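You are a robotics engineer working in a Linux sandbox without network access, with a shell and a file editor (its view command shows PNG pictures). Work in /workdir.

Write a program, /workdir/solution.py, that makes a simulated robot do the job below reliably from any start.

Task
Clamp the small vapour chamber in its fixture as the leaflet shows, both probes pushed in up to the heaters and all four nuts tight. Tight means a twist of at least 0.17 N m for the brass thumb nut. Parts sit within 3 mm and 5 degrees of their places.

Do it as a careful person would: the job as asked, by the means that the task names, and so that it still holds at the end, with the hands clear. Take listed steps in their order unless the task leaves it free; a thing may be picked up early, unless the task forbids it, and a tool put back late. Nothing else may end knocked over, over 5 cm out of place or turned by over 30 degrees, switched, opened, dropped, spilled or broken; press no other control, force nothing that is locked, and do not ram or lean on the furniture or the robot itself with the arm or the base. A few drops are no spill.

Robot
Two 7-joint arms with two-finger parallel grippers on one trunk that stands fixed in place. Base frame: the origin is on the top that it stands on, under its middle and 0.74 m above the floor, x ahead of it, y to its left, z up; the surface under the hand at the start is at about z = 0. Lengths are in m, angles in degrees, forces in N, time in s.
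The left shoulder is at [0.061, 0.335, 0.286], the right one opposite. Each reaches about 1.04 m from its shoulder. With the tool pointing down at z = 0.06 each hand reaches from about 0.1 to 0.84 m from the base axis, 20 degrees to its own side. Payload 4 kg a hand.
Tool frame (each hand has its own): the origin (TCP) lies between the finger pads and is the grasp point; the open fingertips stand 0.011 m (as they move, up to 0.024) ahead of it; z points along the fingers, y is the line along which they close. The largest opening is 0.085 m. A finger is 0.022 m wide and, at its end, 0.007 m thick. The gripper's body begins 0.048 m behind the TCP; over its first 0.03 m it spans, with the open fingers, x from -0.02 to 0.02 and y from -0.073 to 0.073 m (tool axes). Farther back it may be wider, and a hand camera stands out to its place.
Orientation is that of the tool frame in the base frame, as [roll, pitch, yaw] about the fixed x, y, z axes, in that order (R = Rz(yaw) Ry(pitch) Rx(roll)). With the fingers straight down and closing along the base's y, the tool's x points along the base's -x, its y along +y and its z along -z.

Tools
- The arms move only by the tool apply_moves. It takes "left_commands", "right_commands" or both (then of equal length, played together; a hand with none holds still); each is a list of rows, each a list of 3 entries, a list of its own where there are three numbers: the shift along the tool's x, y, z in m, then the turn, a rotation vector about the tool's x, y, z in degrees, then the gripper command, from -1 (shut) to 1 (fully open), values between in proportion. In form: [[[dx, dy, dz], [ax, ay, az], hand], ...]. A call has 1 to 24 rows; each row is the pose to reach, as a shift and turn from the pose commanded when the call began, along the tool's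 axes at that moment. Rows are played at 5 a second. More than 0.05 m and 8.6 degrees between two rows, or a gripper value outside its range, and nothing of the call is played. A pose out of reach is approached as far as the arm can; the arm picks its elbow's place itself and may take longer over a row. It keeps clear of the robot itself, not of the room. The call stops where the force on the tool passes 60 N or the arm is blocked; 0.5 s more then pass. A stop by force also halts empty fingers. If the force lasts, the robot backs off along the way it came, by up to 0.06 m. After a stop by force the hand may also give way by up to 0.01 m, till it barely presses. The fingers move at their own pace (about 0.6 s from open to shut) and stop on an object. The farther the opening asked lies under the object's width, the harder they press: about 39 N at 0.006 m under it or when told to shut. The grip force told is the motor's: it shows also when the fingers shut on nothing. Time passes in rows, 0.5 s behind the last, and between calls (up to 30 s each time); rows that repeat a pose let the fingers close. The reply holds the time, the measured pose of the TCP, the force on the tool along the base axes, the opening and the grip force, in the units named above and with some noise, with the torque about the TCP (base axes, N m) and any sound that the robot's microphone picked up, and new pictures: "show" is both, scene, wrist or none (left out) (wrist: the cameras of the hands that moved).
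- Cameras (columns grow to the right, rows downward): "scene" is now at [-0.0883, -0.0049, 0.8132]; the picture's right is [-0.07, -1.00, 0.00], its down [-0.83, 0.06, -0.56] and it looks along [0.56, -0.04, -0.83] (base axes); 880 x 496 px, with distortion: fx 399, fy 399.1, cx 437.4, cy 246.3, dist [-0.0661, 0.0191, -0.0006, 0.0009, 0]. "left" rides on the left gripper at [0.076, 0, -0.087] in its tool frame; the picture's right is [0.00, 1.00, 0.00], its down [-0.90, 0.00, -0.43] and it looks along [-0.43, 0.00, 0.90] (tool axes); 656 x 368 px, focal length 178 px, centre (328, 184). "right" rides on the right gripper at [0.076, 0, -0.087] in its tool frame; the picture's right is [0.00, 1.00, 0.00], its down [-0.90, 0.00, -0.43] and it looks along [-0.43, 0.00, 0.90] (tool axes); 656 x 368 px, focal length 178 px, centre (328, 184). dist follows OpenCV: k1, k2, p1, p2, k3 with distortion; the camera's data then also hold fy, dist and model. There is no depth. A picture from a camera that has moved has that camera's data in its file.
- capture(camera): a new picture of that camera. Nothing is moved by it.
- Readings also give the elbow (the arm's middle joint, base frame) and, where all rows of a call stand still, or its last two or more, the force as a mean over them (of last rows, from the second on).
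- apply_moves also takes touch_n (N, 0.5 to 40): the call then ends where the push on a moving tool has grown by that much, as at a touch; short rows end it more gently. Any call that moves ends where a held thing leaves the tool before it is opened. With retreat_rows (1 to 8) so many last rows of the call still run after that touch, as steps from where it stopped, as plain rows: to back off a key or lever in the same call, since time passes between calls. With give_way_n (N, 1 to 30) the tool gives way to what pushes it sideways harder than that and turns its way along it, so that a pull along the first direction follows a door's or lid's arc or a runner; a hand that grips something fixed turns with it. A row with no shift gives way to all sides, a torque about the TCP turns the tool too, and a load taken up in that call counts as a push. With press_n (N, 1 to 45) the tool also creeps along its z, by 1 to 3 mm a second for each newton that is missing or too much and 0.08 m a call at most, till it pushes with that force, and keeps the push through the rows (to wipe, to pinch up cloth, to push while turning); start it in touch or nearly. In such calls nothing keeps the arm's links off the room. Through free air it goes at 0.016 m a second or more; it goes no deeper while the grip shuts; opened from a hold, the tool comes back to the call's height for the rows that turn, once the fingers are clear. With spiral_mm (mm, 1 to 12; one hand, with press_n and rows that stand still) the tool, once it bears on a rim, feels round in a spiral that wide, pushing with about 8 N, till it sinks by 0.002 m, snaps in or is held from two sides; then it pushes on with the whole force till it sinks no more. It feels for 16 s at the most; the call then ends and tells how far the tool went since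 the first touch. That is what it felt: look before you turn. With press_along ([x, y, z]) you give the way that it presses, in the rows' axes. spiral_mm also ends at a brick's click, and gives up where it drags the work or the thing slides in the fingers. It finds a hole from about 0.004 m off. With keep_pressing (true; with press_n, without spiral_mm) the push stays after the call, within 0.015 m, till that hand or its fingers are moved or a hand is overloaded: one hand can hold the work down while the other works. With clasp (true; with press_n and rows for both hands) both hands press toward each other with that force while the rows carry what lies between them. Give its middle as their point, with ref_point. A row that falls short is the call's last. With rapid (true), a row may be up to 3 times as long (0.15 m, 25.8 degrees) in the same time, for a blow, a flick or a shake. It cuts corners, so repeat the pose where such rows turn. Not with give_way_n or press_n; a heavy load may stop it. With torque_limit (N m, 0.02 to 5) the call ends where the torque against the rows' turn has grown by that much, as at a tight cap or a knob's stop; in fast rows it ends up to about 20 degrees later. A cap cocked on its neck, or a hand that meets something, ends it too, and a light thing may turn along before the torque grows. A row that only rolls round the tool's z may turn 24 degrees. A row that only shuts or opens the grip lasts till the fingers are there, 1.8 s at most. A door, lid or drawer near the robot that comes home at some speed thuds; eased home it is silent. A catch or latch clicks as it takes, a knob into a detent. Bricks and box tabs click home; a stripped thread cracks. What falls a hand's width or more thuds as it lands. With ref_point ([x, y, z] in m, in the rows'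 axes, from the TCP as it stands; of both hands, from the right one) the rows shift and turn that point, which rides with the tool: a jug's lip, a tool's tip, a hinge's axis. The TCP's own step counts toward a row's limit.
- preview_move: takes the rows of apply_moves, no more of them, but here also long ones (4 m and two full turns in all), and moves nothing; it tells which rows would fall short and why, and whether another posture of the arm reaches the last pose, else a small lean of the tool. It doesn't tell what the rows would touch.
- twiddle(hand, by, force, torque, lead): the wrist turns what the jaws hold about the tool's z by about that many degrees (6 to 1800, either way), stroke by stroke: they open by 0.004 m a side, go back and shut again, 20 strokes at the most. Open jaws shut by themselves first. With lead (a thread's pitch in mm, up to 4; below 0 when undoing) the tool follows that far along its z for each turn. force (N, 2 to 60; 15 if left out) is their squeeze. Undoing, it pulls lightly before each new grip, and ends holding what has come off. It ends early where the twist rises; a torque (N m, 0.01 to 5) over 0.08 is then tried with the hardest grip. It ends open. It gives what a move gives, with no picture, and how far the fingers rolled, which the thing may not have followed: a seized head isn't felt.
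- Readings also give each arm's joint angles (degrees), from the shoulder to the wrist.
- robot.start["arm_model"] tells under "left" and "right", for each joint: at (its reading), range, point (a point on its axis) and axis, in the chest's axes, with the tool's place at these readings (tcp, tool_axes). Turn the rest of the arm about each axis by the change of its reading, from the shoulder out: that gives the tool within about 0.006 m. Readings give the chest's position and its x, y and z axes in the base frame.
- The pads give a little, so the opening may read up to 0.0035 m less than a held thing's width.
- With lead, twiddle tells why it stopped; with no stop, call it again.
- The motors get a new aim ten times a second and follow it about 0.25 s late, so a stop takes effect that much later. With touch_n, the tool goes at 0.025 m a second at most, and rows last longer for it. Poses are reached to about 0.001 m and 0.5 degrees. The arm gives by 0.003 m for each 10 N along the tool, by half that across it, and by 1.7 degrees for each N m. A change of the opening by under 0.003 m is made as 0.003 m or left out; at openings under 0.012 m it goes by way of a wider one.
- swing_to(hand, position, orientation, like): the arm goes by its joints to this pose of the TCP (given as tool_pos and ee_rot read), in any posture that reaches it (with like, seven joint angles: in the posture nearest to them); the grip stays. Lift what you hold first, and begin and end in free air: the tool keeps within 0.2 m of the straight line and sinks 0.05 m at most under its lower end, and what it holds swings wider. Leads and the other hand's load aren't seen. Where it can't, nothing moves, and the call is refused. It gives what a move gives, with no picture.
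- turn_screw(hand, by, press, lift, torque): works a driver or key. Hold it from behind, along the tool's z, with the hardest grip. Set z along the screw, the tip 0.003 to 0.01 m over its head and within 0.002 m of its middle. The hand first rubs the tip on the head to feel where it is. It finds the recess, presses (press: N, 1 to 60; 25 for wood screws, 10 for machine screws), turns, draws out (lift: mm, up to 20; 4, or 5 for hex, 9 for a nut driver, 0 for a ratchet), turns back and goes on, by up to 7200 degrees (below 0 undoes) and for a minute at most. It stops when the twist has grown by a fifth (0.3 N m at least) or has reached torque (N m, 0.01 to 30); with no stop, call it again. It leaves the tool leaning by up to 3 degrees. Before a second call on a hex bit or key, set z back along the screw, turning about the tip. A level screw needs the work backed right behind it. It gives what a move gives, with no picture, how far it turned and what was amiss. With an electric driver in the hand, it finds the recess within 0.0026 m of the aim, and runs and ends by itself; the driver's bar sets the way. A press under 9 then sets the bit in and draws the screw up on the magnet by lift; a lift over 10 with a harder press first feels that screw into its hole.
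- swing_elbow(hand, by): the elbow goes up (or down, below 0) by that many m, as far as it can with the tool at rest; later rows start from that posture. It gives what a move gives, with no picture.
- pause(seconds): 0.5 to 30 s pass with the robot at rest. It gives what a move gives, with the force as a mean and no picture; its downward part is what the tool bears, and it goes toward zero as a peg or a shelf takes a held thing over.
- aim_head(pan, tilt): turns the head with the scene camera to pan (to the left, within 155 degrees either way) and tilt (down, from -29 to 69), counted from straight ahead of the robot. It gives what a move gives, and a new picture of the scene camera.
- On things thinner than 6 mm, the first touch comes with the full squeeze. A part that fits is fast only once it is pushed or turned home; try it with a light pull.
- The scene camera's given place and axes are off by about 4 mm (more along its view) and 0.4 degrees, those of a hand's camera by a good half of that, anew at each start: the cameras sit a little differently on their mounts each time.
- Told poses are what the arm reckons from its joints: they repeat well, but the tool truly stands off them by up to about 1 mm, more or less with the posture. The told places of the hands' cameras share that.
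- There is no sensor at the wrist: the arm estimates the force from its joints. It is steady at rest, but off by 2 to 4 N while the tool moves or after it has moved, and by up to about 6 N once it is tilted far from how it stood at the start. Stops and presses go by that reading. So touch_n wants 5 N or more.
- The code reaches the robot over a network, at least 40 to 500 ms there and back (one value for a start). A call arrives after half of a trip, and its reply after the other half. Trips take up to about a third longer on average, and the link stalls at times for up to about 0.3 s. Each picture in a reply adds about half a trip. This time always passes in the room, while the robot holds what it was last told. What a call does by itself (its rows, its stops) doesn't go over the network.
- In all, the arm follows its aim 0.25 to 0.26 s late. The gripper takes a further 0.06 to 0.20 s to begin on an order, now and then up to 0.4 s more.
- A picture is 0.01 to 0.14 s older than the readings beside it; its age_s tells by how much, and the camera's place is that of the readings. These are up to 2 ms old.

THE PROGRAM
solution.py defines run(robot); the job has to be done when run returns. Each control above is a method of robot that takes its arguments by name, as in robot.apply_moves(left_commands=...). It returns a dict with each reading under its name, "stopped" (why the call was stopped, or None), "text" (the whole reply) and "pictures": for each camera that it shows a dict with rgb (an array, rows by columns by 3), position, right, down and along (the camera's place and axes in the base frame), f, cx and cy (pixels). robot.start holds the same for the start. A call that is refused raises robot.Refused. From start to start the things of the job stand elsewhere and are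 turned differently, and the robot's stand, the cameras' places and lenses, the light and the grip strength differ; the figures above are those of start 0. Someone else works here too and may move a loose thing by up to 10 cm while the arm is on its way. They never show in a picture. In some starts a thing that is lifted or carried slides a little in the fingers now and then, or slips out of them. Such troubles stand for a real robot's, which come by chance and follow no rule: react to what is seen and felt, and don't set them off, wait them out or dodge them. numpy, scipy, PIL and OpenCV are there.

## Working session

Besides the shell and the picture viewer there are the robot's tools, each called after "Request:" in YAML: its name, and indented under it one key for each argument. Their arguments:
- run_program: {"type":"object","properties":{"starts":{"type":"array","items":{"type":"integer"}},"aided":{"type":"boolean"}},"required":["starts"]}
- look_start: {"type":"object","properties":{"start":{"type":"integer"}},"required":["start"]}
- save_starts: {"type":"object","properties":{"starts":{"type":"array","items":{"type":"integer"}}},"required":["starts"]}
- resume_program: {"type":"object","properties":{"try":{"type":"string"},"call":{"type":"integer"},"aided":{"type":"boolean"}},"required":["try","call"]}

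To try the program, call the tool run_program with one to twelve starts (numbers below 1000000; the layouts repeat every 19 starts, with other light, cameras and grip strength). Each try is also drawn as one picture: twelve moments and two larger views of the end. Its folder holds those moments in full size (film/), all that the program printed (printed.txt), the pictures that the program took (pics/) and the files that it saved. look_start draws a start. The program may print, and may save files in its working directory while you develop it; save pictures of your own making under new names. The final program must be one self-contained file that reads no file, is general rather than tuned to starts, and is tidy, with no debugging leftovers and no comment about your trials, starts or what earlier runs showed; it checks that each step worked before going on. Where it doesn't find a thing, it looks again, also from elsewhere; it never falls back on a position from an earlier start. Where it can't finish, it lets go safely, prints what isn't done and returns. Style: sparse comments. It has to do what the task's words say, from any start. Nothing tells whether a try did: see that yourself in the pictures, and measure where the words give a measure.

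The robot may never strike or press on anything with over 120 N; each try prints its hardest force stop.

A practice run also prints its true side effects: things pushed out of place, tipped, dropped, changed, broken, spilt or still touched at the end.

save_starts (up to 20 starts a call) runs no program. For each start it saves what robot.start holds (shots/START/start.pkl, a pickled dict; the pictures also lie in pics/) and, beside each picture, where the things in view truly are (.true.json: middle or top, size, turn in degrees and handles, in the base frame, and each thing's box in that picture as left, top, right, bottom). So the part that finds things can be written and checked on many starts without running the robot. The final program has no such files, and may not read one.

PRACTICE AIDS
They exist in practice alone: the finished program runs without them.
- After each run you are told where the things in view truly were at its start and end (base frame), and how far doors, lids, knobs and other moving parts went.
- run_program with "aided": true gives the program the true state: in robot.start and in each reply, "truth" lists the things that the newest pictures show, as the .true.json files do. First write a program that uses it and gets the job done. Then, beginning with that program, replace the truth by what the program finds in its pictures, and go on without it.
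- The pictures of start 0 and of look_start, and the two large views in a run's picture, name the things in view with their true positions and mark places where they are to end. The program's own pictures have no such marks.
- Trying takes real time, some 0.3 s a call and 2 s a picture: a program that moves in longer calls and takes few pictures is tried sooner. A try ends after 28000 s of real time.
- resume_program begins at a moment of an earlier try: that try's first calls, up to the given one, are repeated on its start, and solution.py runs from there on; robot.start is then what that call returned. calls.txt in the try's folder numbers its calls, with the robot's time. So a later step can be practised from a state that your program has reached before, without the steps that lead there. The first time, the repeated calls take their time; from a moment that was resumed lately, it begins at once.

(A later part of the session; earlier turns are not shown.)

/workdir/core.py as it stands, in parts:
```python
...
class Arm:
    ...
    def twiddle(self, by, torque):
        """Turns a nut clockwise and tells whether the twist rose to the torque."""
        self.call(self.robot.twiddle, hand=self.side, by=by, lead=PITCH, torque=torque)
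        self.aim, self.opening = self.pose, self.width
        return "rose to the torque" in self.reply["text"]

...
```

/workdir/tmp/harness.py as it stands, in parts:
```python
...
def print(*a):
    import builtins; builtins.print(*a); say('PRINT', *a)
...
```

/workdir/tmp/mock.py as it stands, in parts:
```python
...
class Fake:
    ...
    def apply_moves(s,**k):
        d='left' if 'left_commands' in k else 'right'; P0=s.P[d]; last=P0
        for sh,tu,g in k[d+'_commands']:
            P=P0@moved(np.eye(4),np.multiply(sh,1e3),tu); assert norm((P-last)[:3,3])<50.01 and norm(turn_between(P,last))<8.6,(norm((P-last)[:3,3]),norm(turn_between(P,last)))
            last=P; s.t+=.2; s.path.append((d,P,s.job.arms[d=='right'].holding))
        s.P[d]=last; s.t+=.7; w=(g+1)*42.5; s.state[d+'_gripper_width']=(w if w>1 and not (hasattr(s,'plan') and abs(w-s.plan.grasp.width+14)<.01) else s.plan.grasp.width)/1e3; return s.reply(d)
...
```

View /workdir/runs/050_start732/film.png

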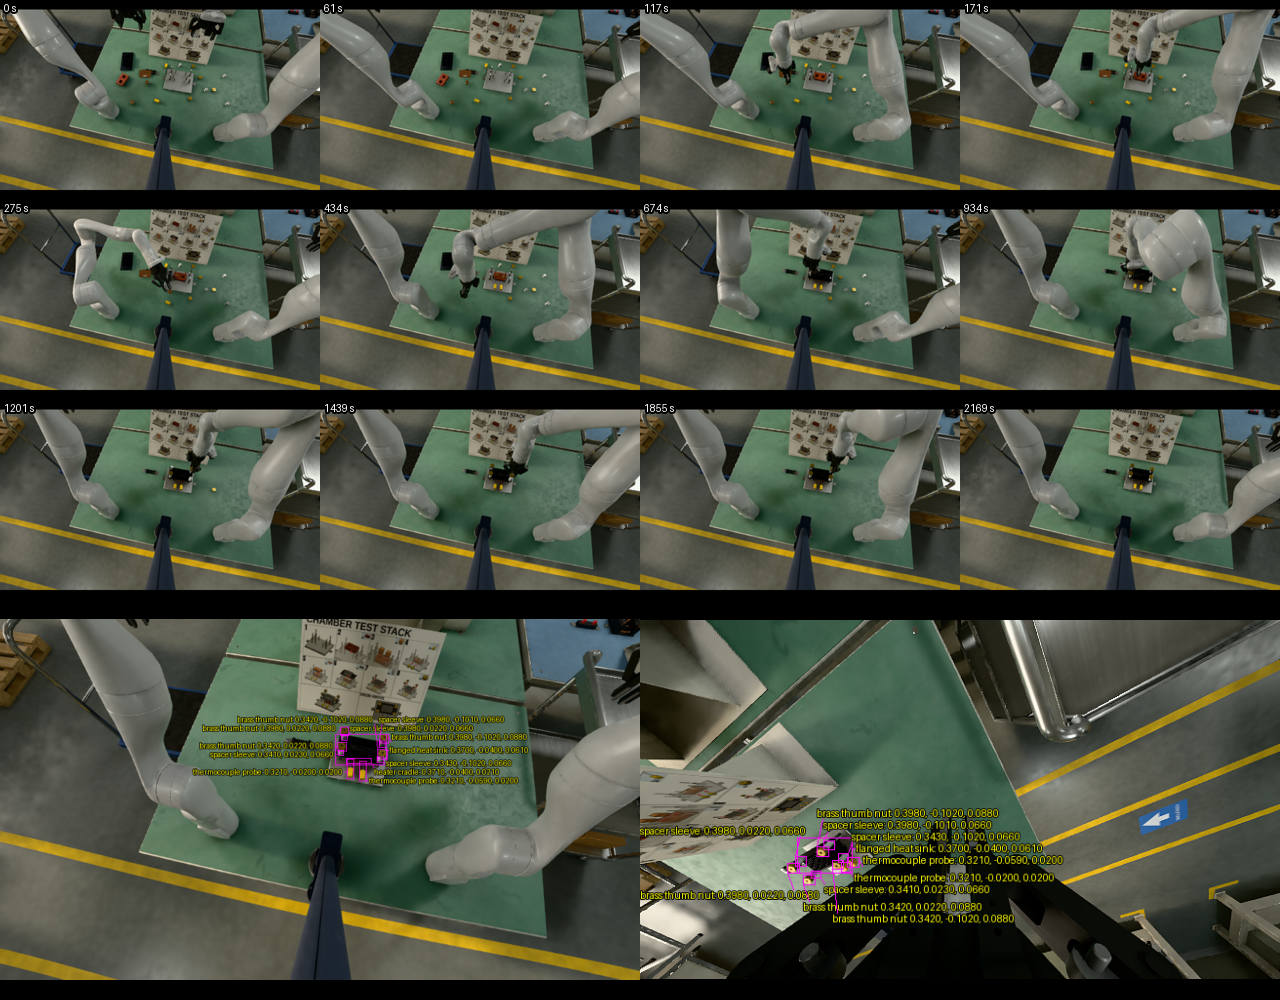

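```bash
cd /workdir && for s in 724 726 731 732; do echo == $s; grep -n twiddle runs/050_start$s/calls.txt | awk '{printf "%s(%s) ", $1,$2}' | sed 's/[0-9]*://g'; echo; done; sed -n 415,452p runs/050_start724/calls.txt | tr '\n' ';'; echo; grep -l "does not get tight" runs/04[1-4]*/printed.txt
```

```text
== 724
327(546.6) 329(607.3) 331(660.0) 355(754.5) 358(827.9) 360(877.5) 383(969.6) 385(1032.7) 387(1084.0) 410(1173.0) 412(1234.7) 414(1287.7) 428(1356.6) 449(1393.6) 462(1418.0) 476(1442.2) 489(1465.9) 502(1489.2) 515(1513.1) 528(1536.8) 543(1562.2) 
== 726
374(714.5) 376(778.0) 378(841.3) 381(919.9) 384(983.9) 386(998.0) 406(1084.4) 408(1157.3) 410(1218.1) 433(1312.1) 435(1385.0) 438(1448.6) 440(1466.9) 462(1512.6) 495(1619.4) 497(1692.8) 499(1744.1) 513(1795.5) 515(1809.6) 528(1846.9) 542(1880.0) 559(1914.7) 574(1968.9) 576(2031.3) 578(2045.4) 591(2072.4) 605(2133.0) 618(2175.3) 
== 731
493(714.9) 495(787.7) 497(838.9) 527(930.2) 529(1002.7) 531(1067.2) 533(1089.5) 562(1184.6) 564(1256.3) 566(1305.4) 598(1395.9) 600(1468.1) 602(1521.1) 625(1590.0) 652(1629.7) 667(1703.7) 685(1756.5) 687(1796.0) 710(1829.9) 727(1921.1) 729(1933.3) 744(1958.6) 759(1982.8) 778(2012.8) 
== 732
490(870.9) 492(933.6) 494(983.8) 516(1073.4) 518(1135.5) 521(1201.3) 544(1291.2) 546(1363.8) 548(1415.0) 572(1508.4) 574(1568.8) 576(1632.1) 590(1663.4) 604(1711.2) 617(1739.4) 631(1783.2) 645(1814.9) 659(1854.9) 673(1924.9) 695(2002.9) 716(2058.9) 730(2115.7) 
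415 1288.8 s apply_moves;416 1290.2 s apply_moves;417 1291.6 s apply_moves;418 1291.7 s capture;419 1292.0 s preview_move;420 1296.7 s apply_moves;421 1298.1 s apply_moves;422 1298.2 s capture;423 1298.4 s preview_move;424 1299.4 s apply_moves;425 1302.2 s apply_moves;426 1303.5 s apply_moves;427 1303.6 s capture;428 1356.6 s twiddle;429 1357.8 s apply_moves;430 1359.2 s apply_moves;431 1360.8 s apply_moves;432 1361.0 s preview_move;433 1362.4 s apply_moves;434 1362.5 s capture;435 1362.9 s preview_move;436 1365.5 s apply_moves;437 1365.7 s capture;438 1366.0 s preview_move;439 1368.3 s apply_moves;440 1368.4 s capture;441 1373.6 s preview_move;442 1375.4 s apply_moves;443 1375.5 s capture;444 1375.8 s preview_move;445 1376.8 s apply_moves;446 1379.6 s apply_moves;447 1380.8 s apply_moves;448 1380.9 s capture;449 1393.6 s twiddle;450 1394.6 s apply_moves;451 1396.0 s apply_moves;452 1397.4 s apply_moves;
runs/041_start484/printed.txt
```

```bash
cd /workdir && cat tr.sh; cat tmp/harness.py | head -120
```

```text
#!/bin/sh
# tr.sh RUN_startS [from to]
f=/workdir/runs/$1/trace.txt
grep -v "\. apply_moves None\|capture None\|as was asked" $f | awk -v a=${2:-0} -v b=${3:-99999} '$1>=a && $1<=b' | sed 's,{"[lr][a-z ]*joints[^]]*\]\},,; s,; the commanded pose is now the measured one,,' | cut -c1-${W:-190}


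import pickle, time, sys, traceback
np.set_printoptions(precision=1, suppress=True, linewidth=200)
LOG, STATE = [], {'t': 0.0, 'n': 0}
def print(*a):
    import builtins; builtins.print(*a); say('PRINT', *a)
def say(*a):
    import builtins
    with open('trace.txt', 'a') as f: builtins.print(f"{STATE['n']:4d} {STATE['t']:6.1f}", *a, file=f)
def rel(a, b):
    d = inv(a) @ b
    return np.r_[d[:3, 3], turn_between(np.eye(4), d)]
def brief(x):
    if isinstance(x, Arm): return x.side[0].upper()
    if isinstance(x, Step): return x.name
    if isinstance(x, Part): return f'{x.kind}{x.spot} y{yaw_of(x.pose):.0f} t{tilt_of(x.pose):.0f} s{x.score:.2f} p{x.pixel:.1f}' + 'S' * bool(x.studied)
    if isinstance(x, Plan): return f'<{brief(x.arm)} c{x.cost:.1f} {brief(x.part)} w{x.grasp.width} t{slant(x.pick@x.grasp.offset):.0f},{slant(x.place@x.grasp.offset):.0f} {x.step.name if x.step else "via"+brief(x.place)}{" ENTERED"*x.entered}>'
    if isinstance(x, np.ndarray) and x.shape == (4, 4): return f'{x[:3, 3]}y{yaw_of(x):.0f}t{tilt_of(x):.0f}'
    if isinstance(x, np.ndarray) and x.size < 8: return str(x)
    if isinstance(x, (str, int, float, bool, np.bool_, type(None))): return str(x)[:12]
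    return ''
class Spy:
    def __init__(self, robot): self.r = robot; self.start = robot.start; self.Refused = robot.Refused
    def __getattr__(self, name):
        def call(**k):
            STATE['n'] += 1
            try: r = STATE.get('inject', lambda r, name, k: None)(self.r, name, k) or getattr(self.r, name)(**k)
            except self.r.Refused as e:
                say('REFUSED', name, str(e)[:200]); raise
            STATE['t'] = r.get('time', STATE['t']); STATE['reply'] = r
            odd = {a: b for a, b in r.items() if not a.startswith(('left', 'right', 'chest', 'head', 'time', 'text', 'pictures', 'truth', 'stopped', 'taken'))}
            if name == 'preview_move':
                if 'every row' not in r['text']: say('PREVIEW', r['text'][:220].replace('\n', ' '))
            elif r.get('stopped') or odd:
                s = 'left' if 'left_commands' in k or k.get('hand') == 'left' else 'right'
                if not ('touch_n' in k and 'as was asked' in str(r['stopped']) and not odd):
                    say('  .', name, str(r.get('stopped'))[:160], str(odd)[:300], r.get(s + '_tool_pos'), r.get(s + '_force'), r.get(s + '_moment'), r.get(s + '_gripper_width'))
            if name in ('swing_to', 'aim_head'): say('  .', name, k)
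            return r
        return call
def traced(cls, name, after=None):
    f = getattr(cls, name)
    def g(self, *a, **k):
        t0 = time.process_time()
        try: r = f(self, *a, **k)
        except Trouble as e:
            say('TROUBLE in', name, e); raise
        text = after(self, r, *a) if after else ' '.join(map(brief, a)) + ' -> ' + brief(r)
        if text: say(name, text, f'cpu{time.process_time() - t0:.0f}' * (time.process_time() - t0 > 3))
        return r
    setattr(cls, name, g)
def logged(self, view):
    job = STATE['job']; fr = sys._getframe(2); names = []
    plan = None
    while fr:
        if fr.f_code.co_name not in ('g', 'look', 'call'): names.append(fr.f_code.co_name)
        plan = plan or fr.f_locals.get('plan')
        fr = fr.f_back
    LOG.append(dict(tag='/'.join(names[:4]), n=STATE['n'], side=self.side, told=view.tool @ CAMERA, pose=view.pose, tool=view.tool, width=self.width,
                    truth=STATE['reply'].get('truth'), fixture=job.bench.fixture, leaflet=job.bench.leaflet, done=[s.name for s in job.bench.done],
                    loose=[(p.kind, p.pose, p.score, p.pixel, p.studied) for p in job.bench.loose],
                    plan=plan and dict(kind=plan.part.kind, pick=plan.pick, place=plan.place, held=plan.held.copy(), step=plan.step and plan.step.name)))
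    pickle.dump(LOG, open('log.pkl', 'wb'))
def census(job):
    return ' '.join(f'{k}:' + ','.join(f'{p.score:.1f}' for p in job.bench.candidates(k) if p.score > 0.25) for k in NEEDED)
def instrument():
    traced(Arm, 'look', logged)
    traced(Arm, 'feel', lambda s, r, goal, *a: norm(rel(goal, s.pose)[:3]) > 4.2 and f'{rel(goal, s.pose)} F{s.reply[s.side + "_force"]}')
    traced(Job, 'gauge', lambda s, r, arm: f'{brief(arm)} {brief(s.bench.fixture)} leaflet {brief(s.bench.leaflet)} mount {np.median(arm.mounts, 0)} {census(s)}')
    traced(Job, 'plan', lambda s, r, part, *a: brief(r) if r else 'NONE ' + brief(part))
    traced(Job, 'agrees', lambda s, r, plan, part, v: (not r or part.score < 0.6) and f'{r} {brief(part)}')
    traced(Job, 'take', lambda s, r, plan: f'w{plan.arm.width:.1f} held {rel(inv(plan.grasp.offset), plan.held)} j{plan.arm.joints.round()}')
    traced(Job, 'check_hold', lambda s, r, plan: norm(rel(inv(plan.grasp.offset), plan.held)) > 1.2 and f'w{plan.arm.width:.1f} {rel(inv(plan.grasp.offset), plan.held)}')
    traced(Job, 'insert', lambda s, r, plan: f'{plan.step.name} {rel(plan.place, plan.arm.pose @ plan.held)}')
    for n in ('glance', 'follow', 'straighten', 'audit', 'nudge'): traced(Job, n)
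    for n in ('set_down', 'put_aside', 'screw'): traced(Job, n, lambda *a: '.')
    traced(Job, 'go', lambda *a: None)
    feel = Arm.feel
    def felt(self, goal, *a):
        feel(self, goal, *a); STATE['felt'] = (self.side[0], round((self.pose - goal)[2, 3] - 5, 1), self.reply[self.side + '_force'])
    Arm.feel = felt
    press = Job.press
    def pressed(self, step):
        STATE['felt'] = None; r = press(self, step); say('press', step.name, r, STATE['felt'], sys._getframe(1).f_code.co_name); return r
    Job.press = pressed
    traced(Bench, 'sits', lambda s, r, step, v: None if r or r is None else f'{step.name} False')
    def studied(s, part, kind, spot, views):
        F = lambda c: apply(inv(s.fixture), c).round()
        near = [f"{F(np.multiply(t['centre'], 1000))}t{t['tilt']}" for t in STATE['reply'].get('truth') or [] if t['name'].endswith(kind) and norm(np.multiply(t['centre'], 1000)[:2] - spot[:2]) < 200]
        mid = part and apply(part.pose, dict(probe=(25, 0, 0), chamber=(7, 0, 0), sink=(0, 0, 12)).get(kind, (0, 0, 0)))
        return f'{kind} {spot} ' + (f'F{F(mid)}t{np.degrees(np.arccos(np.clip(part.pose[2, 2], -1, 1))):.0f} s{part.score:.2f}' if part else 'NONE') + ' TRUTH ' + ' '.join(near)
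    traced(Bench, 'study', studied)
    init = Job.__init__
    def keep(self, robot): init(self, robot); STATE['job'] = self
    Job.__init__ = keep
plain_run = run
def run(robot):
    instrument()
    try: plain_run(Spy(robot))
    except Exception: say(traceback.format_exc()); print(traceback.format_exc()[-600:])
    say('END cpu', round(time.process_time()))
```

```bash
cd /workdir && cp core.py tmp/final_v13.py && cat > solution.py <<'EOF'
def run(robot):
    s = robot.start
    print(s["text"])
    print({k: v for k, v in s.items() if k not in ("text", "pictures", "arm_model")})
EOF
W=260 ./tr.sh 041_start484 | grep -n -B8 -A6 "does not get tight" | head -60
```

```text
71- 564 1254.1   . twiddle None {'fingers rolled': 900.0, 'strokes': 6} [0.571, -0.0976, 0.1159] [0.2, 0.1, 0.6] [-0.04, 0.09, -0.09] 0.0377
72- 565 1316.6   . twiddle None {'fingers rolled': 720.0, 'strokes': 5} [0.5704, -0.0978, 0.1166] [0.2, 0.7, 0.9] [-0.24, 0.05, -0.05] 0.0371
73- 566 1352.0   . twiddle None {'fingers rolled': 360.0, 'strokes': 3} [0.57, -0.0989, 0.1168] [-0.6, -0.1, -0.4] [-0.15, -0.01, -0.03] 0.038
74- 567 1368.1   . twiddle the grip shut on nothing {'fingers rolled': 0.0, 'strokes': 0} [0.5707, -0.0967, 0.12] [1.3, -0.5, -0.3] [-0.1, 0.25, 0.14] 0.0
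75- 568 1370.1   . twiddle the jaws are shut, and hold nothing {'fingers rolled': 0.0, 'strokes': 0} [0.5707, -0.0966, 0.12] [1.4, -0.3, -0.5] [-0.12, 0.24, 0.15] 0.0
76- 569 1372.2   . twiddle the jaws are shut, and hold nothing {'fingers rolled': 0.0, 'strokes': 0} [0.5707, -0.0966, 0.12] [1.4, -0.4, -0.5] [-0.11, 0.24, 0.14] 0.0
77- 570 1374.3   . twiddle the jaws are shut, and hold nothing {'fingers rolled': 0.0, 'strokes': 0} [0.5707, -0.0966, 0.12] [1.4, -0.4, -0.5] [-0.11, 0.24, 0.15] 0.0
78- 571 1376.4   . twiddle the jaws are shut, and hold nothing {'fingers rolled': 0.0, 'strokes': 0} [0.5707, -0.0966, 0.12] [1.4, -0.4, -0.4] [-0.11, 0.23, 0.15] 0.0
79: 571 1376.4 TROUBLE in screw the nut 3 does not get tight
80: 571 1376.4 PRINT Trying again: the nut 3 does not get tight.
81- 587 1389.0 study nut [571.3 -96.7  99.1] F[28. 62. 88.]t1 s0.84 TRUTH [28. 63. 88.]t0 [-28.  63.  88.]t0 [ 28. -61.  88.]t0 cpu4
82- 587 1389.0 plan <R c2.2 nut[571.3 -98.3  87.9] y-55 t1 s0.84 p1.0S w25 t0,0 nut 3 ENTERED> 
83- 599 1404.5 take w24.4 held [-0.7  0.  -0.1  0.   0.   0. ] j[ 13.  47. -21.  77.  18.  60.  53.] 
84- 599 1404.5 insert nut 3 [-0.7 -0.1  0.3  0.   0.1 -0.2] 
85- 600 1417.8   . twiddle the twist at the wrist rose to the torque asked for {'fingers rolled': 38.0, 'strokes': 2} [0.5709, -0.0981, 0.1088] [0.3, -1.4, 0.2] [0.14, -0.13, -0.02] 0.038
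86- 600 1417.8 screw . 
--
92- 648 1593.8   . twiddle None {'fingers rolled': 900.0, 'strokes': 6} [0.4471, -0.0419, 0.1138] [-0.6, 0.5, -1.8] [-0.28, -0.09, -0.02] 0.0377
93- 649 1672.9   . twiddle None {'fingers rolled': 680.0, 'strokes': 7} [0.4471, -0.0424, 0.1143] [0.5, 0.1, 0.1] [-0.09, 0.17, -0.06] 0.0377
94- 650 1707.5   . twiddle None {'fingers rolled': 360.0, 'strokes': 3} [0.4474, -0.0421, 0.1148] [1.3, -0.3, 1.4] [-0.02, 0.1, -0.08] 0.0377
95- 651 1743.0   . twiddle None {'fingers rolled': 360.0, 'strokes': 3} [0.4465, -0.0417, 0.1165] [1.4, -2.8, 0.2] [0.24, 0.28, -0.02] 0.0368
96- 652 1780.8   . twiddle the grip shut on nothing {'fingers rolled': 130.0, 'strokes': 3} [0.4483, -0.0421, 0.1199] [1.0, -0.6, -1.0] [0.12, 0.27, -0.02] 0.0
97- 653 1782.9   . twiddle the jaws are shut, and hold nothing {'fingers rolled': 0.0, 'strokes': 0} [0.4483, -0.0421, 0.1199] [1.1, -0.5, -1.1] [0.12, 0.29, -0.02] 0.0
98- 654 1785.0   . twiddle the jaws are shut, and hold nothing {'fingers rolled': 0.0, 'strokes': 0} [0.4483, -0.0421, 0.1199] [1.1, -0.5, -1.2] [0.11, 0.28, -0.02] 0.0
99- 655 1787.1   . twiddle the jaws are shut, and hold nothing {'fingers rolled': 0.0, 'strokes': 0} [0.4483, -0.0421, 0.1199] [1.1, -0.6, -1.1] [0.12, 0.28, -0.02] 0.0
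100: 655 1787.1 TROUBLE in screw the nut 4 does not get tight
101: 655 1787.1 PRINT Trying again: the nut 4 does not get tight.
102- 671 1800.4 study nut [448.9 -42.1  99. ] F[-27. -62.  88.]t1 s0.76 TRUTH [-28. -61.  88.]t0 [28. 63. 88.]t0 [-28.  63.  88.]t0 [ 28. -61.  88.]t0 cpu3
103- 671 1800.4 plan <R c2.2 nut[447.4 -43.   87.9] y-62 t1 s0.76 p1.0S w25 t0,0 nut 4 ENTERED> 
104- 686 1819.5 take w24.9 held [ 0.   0.  -0.3  0.   0.   0. ] j[ 28.  37. -13.  95.  10.  49.  45.] 
105- 686 1819.5 insert nut 4 [-0.   0.2 -0.  -0.1 -0.2 -0.1] 
106- 687 1842.5   . twiddle None {'fingers rolled': 360.0, 'strokes': 3} [0.4476, -0.0416, 0.11] [0.0, 0.1, 1.3] [-0.14, 0.03, -0.17] 0.0383
107- 688 1889.2   . twiddle None {'fingers rolled': 360.0, 'strokes': 5} [0.4475, -0.0419, 0.1102] [1.5, -1.3, -1.1] [0.09, 0.15, -0.09] 0.0383
```

Request:
resume_program:
  try: "050_start724"
  call: 428

```text
start 724: the program ran to its end; ended at 1357 s after 0 calls; force stops 0; side effects: stack nut0 is still touched; picture: runs/051_start724/film.png
truly, at the start (base frame, m): heater cradle middle [0.241, 0.247, 0.009], turned 53.0 degrees; copper heater middle [0.26, 0.403, 0.012], turned 146.0 degrees; thermocouple probe middle [0.33, -0.477, 0.008], turned -168.0 degrees; copper heater middle [0.391, 0.32, 0.012], turned 98.0 degrees; thermocouple probe middle [0.422, -0.263, 0.008], turned -156.0 degrees; small vapour chamber middle [0.431, 0.208, 0.002], turned -83.0 degrees; flanged heat sink middle [0.567, 0.413, 0.016], turned -71.0 degrees; spacer sleeve middle [0.258, -0.276, 0.013], turned 167.0 degrees; spacer sleeve middle [0.179, -0.325, 0.013], turned 114.0 degrees; spacer sleeve middle [0.226, -0.186, 0.013], turned -122.0 degrees; spacer sleeve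 middle [0.254, -0.328, 0.013], turned -73.0 degrees; brass thumb nut middle [0.45, -0.041, 0.009], turned -136.0 degrees; brass thumb nut middle [0.467, -0.172, 0.009], turned -126.0 degrees; brass thumb nut middle [0.229, -0.06, 0.009], turned -28.0 degrees; brass thumb nut middle [0.312, -0.26, 0.009], turned 155.0 degrees; test stack leaflet middle [0.601, 0.04, 0.133], turned -89.0 degrees
truly, at the end (base frame, m): heater cradle middle [0.37, 0.01, 0.021], turned 90.0 degrees; thermocouple probe middle [0.321, -0.01, 0.02], turned -90.0 degrees; copper heater middle [0.371, 0.031, 0.029], turned 90.0 degrees; thermocouple probe middle [0.321, 0.03, 0.02], turned -89.0 degrees; small vapour chamber middle [0.37, 0.004, 0.043], turned -90.0 degrees; flanged heat sink middle [0.37, 0.009, 0.061], turned -90.0 degrees; spacer sleeve middle [0.343, -0.052, 0.066], turned 144.0 degrees; spacer sleeve middle [0.398, 0.072, 0.066], turned 3.0 degrees; brass thumb nut middle [0.342, 0.072, 0.088], turned -158.0 degrees; brass thumb nut middle [0.398, -0.052, 0.088], turned -117.0 degrees; test stack leaflet middle [0.601, 0.04, 0.133], turned -89.0 degrees
time: 1356.6
left_tool_pos: [0.429, 0.5604, 0.3697]
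left_ee_rot: [180.0, 0.1, 30.0]
left_force: [-1.8, -0.8, 0.0]
left_mean force: [-1.82, -0.89, 0.03]
left_moment: [0.14, -0.44, 0.02]
left_gripper_width: 0.0371
left_finger_force: 0.0
left_joint angles: [-30.1, 16.7, 2.9, 75.1, -0.8, 88.3, 2.9]
left_elbow: [0.1621, 0.395, 0.6891]
right_tool_pos: [0.3238, 0.0877, 0.0979]
right_ee_rot: [-179.7, -0.6, 121.4]
right_force: [-1.4, 0.1, 0.6]
right_mean force: [-1.25, -0.06, 0.44]
right_moment: [0.11, -0.19, -0.08]
right_gripper_width: 0.0
right_finger_force: 33.3
right_joint angles: [83.3, 43.7, 43.1, 94.8, -35.5, 56.1, 93.9]
right_elbow: [0.101, -0.0391, 0.5871]
chest position: [0.0001, -0.0002, 0.2858]
chest axes: [[1.0, 0.0, 0.0], [0.0, 1.0, 0.0], [0.0, 0.0, 1.0]]
head pan, tilt: [-2.8, 59.0]
fingers rolled: 301.0
strokes: 5
stopped: the grip shut on nothing
{'stopped': 'the grip shut on nothing', 'time': 1356.6, 'left_tool_pos': [0.429, 0.5604, 0.3697], 'left_ee_rot': [180.0, 0.1, 30.0], 'left_force': [-1.8, -0.8, 0.0], 'left_mean force': [-1.82, -0.89, 0.03], 'left_moment': [0.14, -0.44, 0.02], 'left_gripper_width': 0.0371, 'left_finger_force': 0.0, 'left_joint angles': [-30.1, 16.7, 2.9, 75.1, -0.8, 88.3, 2.9], 'left_elbow': [0.1621, 0.395, 0.6891], 'right_tool_pos': [0.3238, 0.0877, 0.0979], 'right_ee_rot': [-179.7, -0.6, 121.4], 'right_force': [-1.4, 0.1, 0.6], 'right_mean force': [-1.25, -0.06, 0.44], 'right_moment': [0.11, -0.19, -0.08], 'right_gripper_width': 0.0, 'right_finger_force': 33.3, 'right_joint angles': [83.3, 43.7, 43.1, 94.8, -35.5, 56.1, 93.9], 'right_elbow': [0.101, -0.0391, 0.5871], 'chest position': [0.0001, -0.0002, 0.2858], 'chest axes': [[1.0, 0.0, 0.0], [0.0, 1.0, 0.0], [0.0, 0.0, 1.0]], 'head pan, tilt': [-2.8, 59.0], 'fingers rolled': 301.0, 'strokes': 5}
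```

```bash
cd /workdir && cp tmp/final_v13.py solution.py; diff -r tmp/src_v12 tmp/src_v13 | cut -c1-170 | head -120
```

```text
diff -r tmp/src_v12/d_plan.py tmp/src_v13/d_plan.py
104,105c104,105
< def strokes(arm, part, room, pull):
<     """Ways to draw a part into the open with the shut fingertips on top of it, best along the pull, as (cost, start, end)."""
---
> def strokes(arm, part, room, gain):
>     """Ways to draw a part along with the shut fingertips on top of it, as (cost less the gain, start, end)."""
117,118c117
<                 gain = min(free, 20) + far * (way @ pull - 0.05)
<                 yield cost / 3 - gain + 8 * sum(distance(end, p) < 20 for p in arm.shunned), start, end
---
>                 yield cost / 3 - gain(part, far * way, free) + 8 * sum(distance(end, p) < 20 for p in arm.shunned), start, end
diff -r tmp/src_v12/e_bench.py tmp/src_v13/e_bench.py
96a97,100
>     def doubts(self, part):
>         """How often such a part was seen in that place before, to no avail."""
>         return sum(kind == part.kind and norm(spot - part.spot) < 30 for kind, spot in self.duds)
> 
98c102
<         return part.merit - 0.3 * sum(kind == part.kind and norm(spot - part.spot) < 30 for kind, spot in self.duds)
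---
>         return part.merit - 0.3 * self.doubts(part)
119c123
<         deep = out < step.depth - 20 or self.pins_cradle(part)
---
>         deep = out < step.depth - 20
121a126,133
>     def entry(self, part, step):
>         """The pose of a part that has entered a seat, or None. Only a probe can lie aslant in it."""
>         seat, out = self.seat(step), self.standing_out(part, step)
>         if out is not None:
>             return moved(seat, out * self.way(step))
>         aside = apply(inv(seat) @ part.pose, PROBE_TIP * X)[1]
>         return part.pose if part.kind == step.kind and self.pins_cradle(part) and abs(aside) < 10 else None
> 
125a138,144
> 
>     def gain(self, part, shift, free):
>         """The worth of a shift that leaves a part so much room. A probe in the cradle belongs in line, a far part nearer."""
>         if self.pins_cradle(part):
>             return -2 * min(norm(apply(self.seat(step), 3 * X) - part.spot - shift) for step in self.open_steps(part.kind))
>         inward = self.fixture[:3, 3] - part.spot
>         return min(free, 20) - 0.05 * norm(shift) + (norm(inward) > 300) * shift @ inward / norm(inward)
diff -r tmp/src_v12/f_job.py tmp/src_v13/f_job.py
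225,226c225,226
<             if other is not self.jammed and (out := self.bench.standing_out(part, other)) is not None:
<                 plan = self.plan_on(part, other, out)
---
>             if other is not self.jammed and (start := self.bench.entry(part, other)) is not None:
>                 plan = self.plan_on(part, other, start)
245c245
<     def plan_on(self, part, step, out):
---
>     def plan_on(self, part, step, start):
247,248c247,248
<         shift = out * self.bench.way(step)
<         plans = [Plan(cost + (arm is not self.active), arm, part, grasp, pick, moved(pick, -shift), step)
---
>         seat = self.bench.seat(step)
>         plans = [Plan(cost + (arm is not self.active), arm, part, grasp, pick, nearest_twin(part.kind, seat, pick), step)
250c250
<                  for cost, pick in options(arm, part.kind, moved(self.bench.seat(step), shift), grasp, grasp.release, self.room(arm, part))]
---
>                  for cost, pick in options(arm, part.kind, start, grasp, grasp.release, self.room(arm, part))]
311c311
<             parts = bench.strays()[:1] or self.search(step.kind, last)
---
>             parts = [] if step in bench.done else bench.strays()[:1] or self.search(step.kind, last)
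337c337
<             elif part.studied and part.score > 0.35 and not bench.pins_cradle(part):
---
>             elif part.studied and (part.score > 0.35 or bench.doubts(part)):
352,355c352,353
<         """Draws a part that cannot be taken where it lies a little way into the open."""
<         inward = self.bench.fixture[:3, 3] - part.spot
<         pull = inward / norm(inward) * (norm(inward) > 300)
<         ways = [(*stroke, arm) for arm in self.arms for stroke in strokes(arm, part, self.room(arm, part), pull)]
---
>         """Draws a part that cannot be taken where it lies a little way along."""
>         ways = [(*stroke, arm) for arm in self.arms for stroke in strokes(arm, part, self.room(arm, part), self.bench.gain)]
446c444,446
<         way = self.bench.way(step)
---
>         way, goal = self.bench.way(step), plan.place @ inv(plan.held)
>         if plan.entered and self.bench.standing_out(plan.part, step) is None:
>             arm.feel(moved(goal, way * ((arm.aim - goal)[:3, 3] @ way)), 20)
```

```bash
cd /workdir && cat > tmp/tw.py <<'EOF'
import sys,glob
for pat in sys.argv[1:]:
    for d in sorted(glob.glob(f'runs/{pat}_*')):
        L=[l.split() for l in open(d+'/calls.txt')]
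        out=[];last=0;prev=-99
        for l in L:
            t=float(l[1])
            if l[3]=='twiddle':
                n=int(l[0])
                out.append(('| ' if n-prev>5 else '')+f'{t-last:.0f}');prev=n
            last=t
        print(d[5:],' '.join(out))
EOF
python tmp/tw.py 043 044 050
```

```text
043_start700 | 62 62 62 | 62 59 51 | 62 59 52 | 61 71 56 | 12 | 12 | 29 | 66 11 | 40 31 | 44 | 12 | 12
043_start701 | 63 72 59 | 61 72 51 | 62 72 57 | 62 60 52 | 36 38 | 12 | 45 62 22 | 47 | 12 | 24 | 60 13 | 50
043_start702 | 63 60 52 | 62 71 49 | 63 60 51 | 62 59 64 | 12 | 12 | 12 | 12 | 12 | 12 | 12 | 13
043_start703 | 62 72 51 | 63 61 51 | 60 72 52 | 62 60 52 | 14 | 12 | 15 | 28 | 12 | 12 | 12 | 74
043_start704 | 62 60 52 | 62 60 51 | 62 72 49 | 62 60 52 | 11 | 12 | 12 | 12 | 11 | 30 | 12 | 13
043_start705 | 63 71 40 | 63 60 52 | 62 72 49 | 62 72 49 | 12 | 12 | 12 | 26 | 12 | 13 | 12 | 12
043_start706 | 62 61 52 | 62 72 49 | 62 72 49 | 62 72 49 | 54 | 13 | 34 | 12 | 34 | 26 | 12 | 12
043_start707 | 61 72 52 | 60 72 51 | 62 73 50 | 63 72 48 | 11 | 12 | 11 | 12 | 11 | 12 | 11 | 12
043_start708 | 60 72 52 | 61 72 49 | 62 60 52 | 62 60 65 | 12 | 12 | 27 | 12 | 12 | 12 | 13 | 12
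043_start709 | 62 60 52 | 63 60 52 | 62 72 49 | 64 60 51 | 41 | 43 | 11 | 12 | 23 | 12 | 12 | 22
043_start710 | 63 64 87 46 25 | 64 59 71 45 49 | 60 72 83 38 12 | 63 60 64 49 33 | 33 51 | 42 | 44 47 13 | 30 53 32 | 15 | 26 61 26 21 | 42 46 27 | 30
043_start711 | 63 62 50 | 62 72 55 | 63 60 52 | 64 62 51 | 13 | 12 | 32 31 | 56 | 38 45 | 13 | 23 | 12
044_start712 
044_start713 | 62 63 88 35 14 | 62 61 68 | 62 72 50 | 64 72 71 35 32 | 36 14 | 45 46 31 | 29 48 12 | 28 | 36 36 12 | 48 38 | 29 37 62 44 12 | 52
044_start714 | 62 59 52 | 62 71 48 | 62 72 51 | 60 72 51 | 13 | 12 | 11 | 11 | 26 | 12 | 11 | 11
044_start715 | 60 72 52 | 63 59 62 | 62 71 40 | 62 72 50 | 12 | 12 | 12 | 15 | 12 | 12 | 11 | 11
044_start716 | 62 72 51 | 62 71 50 | 62 60 52 | 62 71 50 | 12 | 12 | 12 | 13 | 47 | 12 | 12 | 13
044_start717 | 61 72 63 59 | 62 72 64 35 66 34 | 62 62 69 | 63 72 59 36 | 77 43 45 | 45 35 11 | 42 49 12 | 12 | 47 | 33 64 11 | 61 44 | 51
044_start718 | 63 60 52 | 62 60 52 | 62 72 70 | 60 72 65 | 12 | 13 | 37 | 48 | 12 | 28 | 13 | 67
044_start719 | 62 62 50 | 62 60 51 | 62 72 50 | 62 72 49 | 13 | 12 | 29 | 12 | 24 | 12 | 13 | 32
044_start720 | 62 71 48 | 61 71 51 | 62 72 48 | 62 60 52 | 12 | 12 | 12 | 12 | 12 | 27 | 12 | 11
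044_start721 | 62 60 52 | 62 72 49 | 62 60 51 | 62 59 64 | 12 | 12 | 12 | 12 | 12 | 11 | 11 | 12
044_start722 | 62 71 54 | 62 61 77 46 | 61 72 80 67 13 | 62 60 62 11 | 24 24 | 44 68 | 52 35 60 11 | 57 | 11 | 40 | 31 52 12 | 46
044_start723 | 62 60 60 | 62 71 62 21 | 62 71 56 | 61 60 63 12 | 24 64 40 | 67 35 11 | 32 76 | 12 | 44 66 51 22 | 24 22 | 40 | 36 61 12
050_start724 | 62 60 52 | 62 71 49 | 61 62 50 | 62 61 52 | 53 | 13 | 12 | 11 | 11 | 11 | 12 | 11 | 11
050_start725 | 62 72 68 | 62 72 75 47 32 | 59 71 70 34 34 49 | 61 60 55 | 35 44 68 28 | 64 34 35 34 23 | 50 36 46 14 | 36 38 37 54 13 | 45 35 37 39 | 45 | 26 36 56 88 63 12 | 35 45 44 14
050_start726 | 62 62 62 76 62 13 | 60 72 60 | 62 72 61 17 | 12 | 62 72 50 | 32 13 | 22 | 12 | 12 | 33 61 13 | 12 | 41 | 28
050_start727 | 61 72 56 | 62 72 49 | 63 60 63 | 65 60 61 | 24 30 | 12 | 12 | 37 | 24 36 | 26 38 39 | 12 | 37 12
050_start728 | 62 60 53 | 63 59 51 | 62 72 60 | 62 60 76 32 | 35 | 12 | 12 | 36 | 34 | 12 | 14 | 11
050_start729 | 62 64 63 23 | 62 72 51 | 60 71 66 24 | 62 59 72 | 35 | 11 | 25 55 | 64 36 | 26 13 | 22 | 47 | 12
050_start730 | 62 61 50 | 62 72 48 | 62 71 49 | 62 72 49 | 14 | 12 | 11 | 12 | 12 | 12 | 14 | 12
050_start731 | 62 72 50 | 62 72 64 21 | 62 71 48 | 60 71 52 | 47 | 11 | 61 | 36 38 | 12 | 76 11 | 12 | 12 | 12
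050_start732 | 62 62 49 | 62 61 64 | 62 72 50 | 64 59 62 | 12 | 30 | 13 | 26 | 12 | 22 | 52 | 48 | 29 | 40
050_start733 | 62 60 52 | 62 71 49 | 62 72 72 | 63 60 52 | 14 | 12 | 34 39 | 50 42 | 13 | 12 | 12 | 13
050_start734 | 62 60 51 | 60 71 52 | 62 71 40 | 62 60 51 | 12 | 11 | 11 | 11 | 23 | 22 | 12 | 22
050_start735 | 62 71 50 | 61 70 50 | 62 60 53 | 61 72 50 | 11 | 12 | 11 | 12 | 16 | 12 | 11 | 12
```

```bash
cd /workdir; ls tmp/*.py | tr '\n' ' '; ls runs | grep ^020; for d in runs/020_*; do head -c 2500 $d/printed.txt; tail -45 $d/solution.py; break; done; grep twiddle runs/050_start725/calls.txt | tail -24 | tr '\n' ';'
```

```text
tmp/ab.py tmp/bl.py tmp/cams.py tmp/cand.py tmp/col.py tmp/col2.py tmp/crop.py tmp/det.py tmp/diag1.py tmp/diag2.py tmp/diag3.py tmp/dist.py tmp/e1.py tmp/e2.py tmp/e3.py tmp/e4.py tmp/e5.py tmp/ev.py tmp/ex4.py tmp/ex5.py tmp/ex6.py tmp/ext.py tmp/final_v13.py tmp/fing.py tmp/fx.py tmp/fx2.py tmp/fx3.py tmp/gstat.py tmp/harness.py tmp/hold.py tmp/inject.py tmp/inject2.py tmp/jstat.py tmp/lay.py tmp/lf.py tmp/lf2.py tmp/lf3.py tmp/matmap.py tmp/mock.py tmp/mock2.py tmp/moved.py tmp/moved1.py tmp/nud.py tmp/nudtest.py tmp/nutyaw.py tmp/ov.py tmp/pl.py tmp/pl2.py tmp/pressall.py tmp/probes.py tmp/q712.py tmp/rebuild.py tmp/replan.py tmp/resume.py tmp/resume2.py tmp/sits.py tmp/sits2.py tmp/sitstat.py tmp/st.py tmp/st2.py tmp/st3.py tmp/strays.py tmp/sub.py tmp/t1.py tmp/t2.py tmp/t3.py tmp/t4.py tmp/t5.py tmp/tw.py tmp/tw1.py tmp/v2.py tmp/vw1.py tmp/vw2.py tmp/x1.py 020_start8
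right finger force 25.9
1080 0.05 None 850.0 5 0.1131 [(-55.0, 0.091)]
1080 0.05 None 740.0 5 0.1112 [(-75.0, 0.089)]
1080 0.05 the twist at the wrist rose to the torque asked for 541.0 6 0.1108 [(95.0, 0.088)]
time: 748.8
left_tool_pos: [0.4305, 0.5599, 0.3698]
left_ee_rot: [-179.9, 0.1, 29.9]
left_force: [1.1, -0.1, 0.2]
left_mean force: [1.09, -0.2, 0.17]
left_moment: [-0.02, 0.06, 0.07]
left_gripper_width: 0.0212
left_finger_force: 0.1
left_joint angles: [-4.8, 18.8, 40.0, 75.8, -11.8, 89.7, 13.4]
left_elbow: [0.198, 0.3488, 0.6831]
right_tool_pos: [0.3416, 0.072, 0.1108]
right_ee_rot: [-179.2, -0.4, 20.2]
right_force: [0.9, 0.0, -1.1]
right_mean force: [0.97, -0.08, -1.05]
right_moment: [0.18, 0.07, 0.01]
right_gripper_width: 0.0376
right_finger_force: 0.1
right_joint angles: [52.9, 36.3, -2.5, 94.5, 1.4, 48.4, -35.6]
right_elbow: [0.2139, -0.1349, 0.6251]
chest position: [0.0002, -0.0, 0.2858]
chest axes: [[1.0, 0.0, 0.0], [0.0, 1.0, 0.0], [0.0, 0.0, 1.0]]
head pan, tilt: [6.9, 64.1]
fingers rolled: 541.0
strokes: 6
stopped: the twist at the wrist rose to the torque asked for
60 0.05 the twist at the wrist rose to the torque asked for 2.0 2 0.1107 [(93.0, 0.088)]
60 0.08 the twist at the wrist rose to the torque asked for 2.0 2 0.1105 [(89.0, 0.088)]
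60 0.1 the twist at the wrist rose to the torque asked for 2.0 2 0.1104 [(84.0, 0.088)]
60 0.12 the twist at the wrist rose to the torque asked for 2.0 2 0.1102 [(83.0, 0.088)]
60 0.14 the twist at the wrist rose to the torque asked for 2.0 2 0.1101 [(76.0, 0.088)]
60 0.17 the twist at the wrist rose to the torque asked for 2.0 2 0.11 [(73.0, 0.088)]
60 0.17 the twist at the wrist rose to the torque asked for 2.0 2 0.11 [(70.0, 0.088)]
60 0.2 the twist at the wrist rose to the torque asked for 1.0 2 0.11 [(68.0, 0.088)]
60 0.2 the twist at the wrist rose to the torque asked for 2.0 2 0.11 [(67.0, 0.088)]
60 0.22 the twist at the wrist rose to the torque asked for 1.0 2 0.1099 [(67.0, 0.088)]
60 0.24 None 60.0 1 0.1099 [(66.0, 0.088)]
60 0.24 None 60.0 1 0.11 [(66.0, 0.088)]
60 0.26 None 60.0 3 0.1105 [(65.0, 0.088)]
60 0.3 the twist at the wrist rose to the torque asked for 15.0 2 0.11 [(65.0, 0.088)]
60 0.3 None 60.0 2 0.1103 [(65.0, 0.088)]
60 0.4 None 60.0 2 0.1104 [(64.0, 0.088)]
time: 951.2
left_tool_pos: [0.4305, 0.5599, 0.3698]
left_ee_rot: [-179.9, 0.1, 29.9]
left_force: [1.1, -0.4, 0.2]
left_mean force: [1.13, -0.37, 0.24]
left_moment: [0.01, 0.08, 0.07]
left_gripper_width: 0.0212
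left_finger_foimport numpy as np
def run(robot):
    s=robot.start
    hand=min(('left','right'),key=lambda h:s[h+'_tool_pos'][2])
    print(hand,'finger force',s[hand+'_finger_force'])
    def yaw():
        r=robot.capture(camera=hand)
        return [(t['yaw'],t['centre'][2]) for t in r['truth'] if t['name'].endswith('nut') and t['centre'][2]>0.05]
    def tw(by,t):
        r=robot.twiddle(hand=hand,by=by,lead=1.0,torque=t)
        print(by,t,str(r['stopped'])[:60],r.get('fingers rolled'),r.get('strokes'),round(r[hand+'_tool_pos'][2],4),yaw())
        return r
    for k in range(4):
        r=tw(1080,0.05)
        if r['stopped'] and k>0: break
    print(r['text'][:900])
    for t in (0.05,0.08,0.1,0.12,0.14,0.17,0.17,0.2,0.2,0.22,0.24,0.24,0.26,0.3,0.3,0.4):
        r=tw(60,t)
    print(r['text'][:500])
501 2195.2 s twiddle;503 2232.3 s twiddle;505 2279.8 s twiddle;508 2295.8 s twiddle;525 2358.1 s twiddle;527 2397.4 s twiddle;532 2439.4 s twiddle;534 2495.1 s twiddle;536 2509.1 s twiddle;549 2568.5 s twiddle;554 2608.5 s twiddle;556 2646.3 s twiddle;559 2687.5 s twiddle;575 2757.3 s twiddle;589 2798.3 s twiddle;592 2836.4 s twiddle;594 2893.8 s twiddle;596 2982.8 s twiddle;598 3047.1 s twiddle;600 3059.9 s twiddle;619 3123.2 s twiddle;623 3172.0 s twiddle;625 3217.5 s twiddle;627 3232.1 s twiddle;
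```

```bash
cd /workdir && cat > tmp/curve.py <<'EOF'
import numpy as np
def run(robot):
    s=robot.start
    hand=min(('left','right'),key=lambda h:s[h+'_tool_pos'][2])
    print(hand,s[hand+'_tool_pos'],s['stopped'],s.get('fingers rolled'))
    def yaw():
        r=robot.capture(camera=hand)
        ns=[t for t in r['truth'] if t['name'].endswith('nut')]
        t=min(ns,key=lambda t:np.hypot(*np.subtract(t['centre'][:2],s[hand+'_tool_pos'][:2])))
        return t['yaw'],t['centre']
    def go(rows,g=-1):
        return robot.apply_moves(**{hand+'_commands':[[[0,0,0],[0,0,a],g] for a in rows]})
    print(yaw())
    r=go([0,0,0]); print('grip',r[hand+'_finger_force'],r[hand+'_gripper_width'],r[hand+'_moment'],yaw())
    for sign,n in ((-1,11),(1,18),(-1,11),(1,18)):
        out=[]
        for k in range(n):
            r=go([sign*2.5,sign*5,sign*5,sign*5])
            out.append(f"{r[hand+'_ee_rot'][2]:.0f}/{yaw()[0]:.0f}/{r[hand+'_moment'][2]:.2f}")
        print(sign,' '.join(out))
EOF
cp tmp/curve.py solution.py
```

```text
(no output)
```

Request:
resume_program:
  try: "050_start725"
  call: 600
  aided: true

```text
start 725: the program ran to its end; ended at 3177 s after 119 calls; force stops 0; side effects: stack nut0 is still touched; picture: runs/052_start725/film.png
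truly, at the start (base frame, m): heater cradle middle [0.186, 0.18, 0.009], turned -50.0 degrees; copper heater middle [0.122, -0.022, 0.012], turned 2.0 degrees; thermocouple probe middle [0.453, -0.544, 0.008], turned 60.0 degrees; copper heater middle [0.379, -0.027, 0.012], turned -151.0 degrees; thermocouple probe middle [0.152, -0.185, 0.008], turned 145.0 degrees; small vapour chamber middle [0.245, 0.062, 0.002], turned -106.0 degrees; flanged heat sink middle [0.489, 0.205, 0.016], turned -109.0 degrees; spacer sleeve middle [0.413, 0.025, 0.013], turned -52.0 degrees; spacer sleeve middle [0.419, -0.092, 0.013], turned -89.0 degrees; spacer sleeve middle [0.411, -0.344, 0.013], turned 152.0 degrees; spacer sleeve middle [0.305, -0.382, 0.013], turned 22.0 degrees; brass thumb nut middle [0.186, -0.266, 0.009], turned 117.0 degrees; brass thumb nut middle [0.276, -0.291, 0.009], turned 169.0 degrees; brass thumb nut middle [0.227, -0.426, 0.009], turned -40.0 degrees; brass thumb nut middle [0.262, -0.352, 0.009], turned -74.0 degrees; test stack leaflet middle [0.564, -0.131, 0.133], turned -89.0 degrees
truly, at the end (base frame, m): thermocouple probe middle [0.271, -0.121, 0.02], turned -89.0 degrees; copper heater middle [0.321, -0.12, 0.029], turned 90.0 degrees; thermocouple probe middle [0.271, -0.16, 0.02], turned -91.0 degrees; small vapour chamber middle [0.32, -0.146, 0.043], turned -90.0 degrees; flanged heat sink middle [0.32, -0.141, 0.061], turned -90.0 degrees; spacer sleeve middle [0.348, -0.078, 0.066], turned -53.0 degrees; spacer sleeve middle [0.292, -0.078, 0.066], turned -116.0 degrees; spacer sleeve middle [0.349, -0.202, 0.066], turned -178.0 degrees; spacer sleeve middle [0.292, -0.202, 0.066], turned 111.0 degrees; brass thumb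 nut middle [0.348, -0.078, 0.088], turned 116.0 degrees; brass thumb nut middle [0.292, -0.078, 0.088], turned 173.0 degrees; brass thumb nut middle [0.292, -0.202, 0.088], turned -7.0 degrees; brass thumb nut middle [0.348, -0.202, 0.088], turned -70.0 degrees; test stack leaflet middle [0.564, -0.131, 0.133], turned -89.0 degrees
right [0.3475, -0.0781, 0.1091] the twist at the wrist rose to the torque asked for 2.0
(114.0, [0.348, -0.078, 0.088])
grip 21.9 0.0243 [0.14, 0.3, 0.19] (114.0, [0.348, -0.078, 0.088])
-1 43/114/-0.10 48/115/0.01 53/115/0.04 58/115/0.14 63/115/0.14 68/115/0.27 73/115/0.14 78/116/0.27 83/116/0.33 88/116/0.25 93/116/0.20
1 88/116/0.30 83/116/0.25 78/116/0.17 73/116/0.22 69/116/0.31 64/116/0.32 58/116/0.30 53/116/0.21 48/116/-0.05 43/116/0.07 39/115/0.37 33/115/0.29 28/115/0.12 23/115/0.22 18/115/0.12 13/115/0.09 9/115/0.29 4/115/0.28
-1 8/115/0.08 13/115/-0.09 18/116/0.11 23/116/-0.05 28/116/0.02 33/116/0.07 38/116/0.16 43/116/0.06 48/117/-0.03 53/117/-0.15 58/117/-0.12
1 53/117/0.14 48/117/0.05 43/117/0.23 38/117/0.47 33/117/0.35 29/117/0.18 23/117/0.19 18/117/0.00 13/117/0.15 9/117/0.26 4/116/0.45 -2/116/0.16 -7/116/0.27 -12/116/0.17 -17/116/0.29 -22/116/0.45 -26/116/0.33 -32/116/0.13
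```

```bash
cd /workdir && cat > tmp/curve2.py <<'EOF'
import numpy as np
def run(robot):
    s=robot.start
    hand=min(('left','right'),key=lambda h:s[h+'_tool_pos'][2])
    home=np.array(s[hand+'_tool_pos']); last=[s]
    from scipy.spatial.transform import Rotation
    def yaw():
        r=robot.capture(camera=hand)
        ns=[t for t in r['truth'] if t['name'].endswith('nut')]
        t=min(ns,key=lambda t:np.hypot(*np.subtract(t['centre'][:2],home[:2])))
        return t['yaw']
    def go(rows,g,shift=(0,0,0),**k):
        last[0]=robot.apply_moves(**{hand+'_commands':[[list(map(float,shift)),[0,0,a],g] for a in rows]},**k); return last[0]
    OPEN=2*34/85-1
    def centre(dz):
        for _ in range(2):
            R=Rotation.from_euler('xyz',last[0][hand+'_ee_rot'],degrees=True).as_matrix()
            go([0,0],OPEN,R.T@(home+(0,0,-dz/1000)-last[0][hand+'_tool_pos']))
    def stroke(dz,step,n,**k):
        centre(dz)
        f=go([0,0],-1)[hand+'_finger_force']
        r=go([step*(i+1) for i in range(n)]+[step*n],-1,**k)
        off=np.round(1000*(np.array(r[hand+'_tool_pos'])-home),1)
        go([0,0],OPEN)
        total=step*n; m=int(np.ceil(total/20))
        go([-total*(i+1)/m for i in range(m)],OPEN)
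        print('dz',dz,'step',step,n,k,'F',f,'off',off,r['stopped'],'yaw',yaw())
    print(yaw(), s[hand+'_joint angles'])
    stroke(0,2,20); stroke(0,8,8); stroke(0,8,8)
    stroke(4,2,20); stroke(4,8,8); stroke(4,8,8)
    stroke(0,23,3); stroke(0,23,3); stroke(4,23,3); stroke(4,23,3)
    centre(0)
    for k in range(2):
        last[0]=r=robot.twiddle(hand=hand,by=90,force=60,torque=1.0)
        print('twiddle60',r['stopped'],r['fingers rolled'],r['strokes'],yaw()); centre(0)
EOF
cp tmp/curve2.py solution.py
```

```text
(no output)
```

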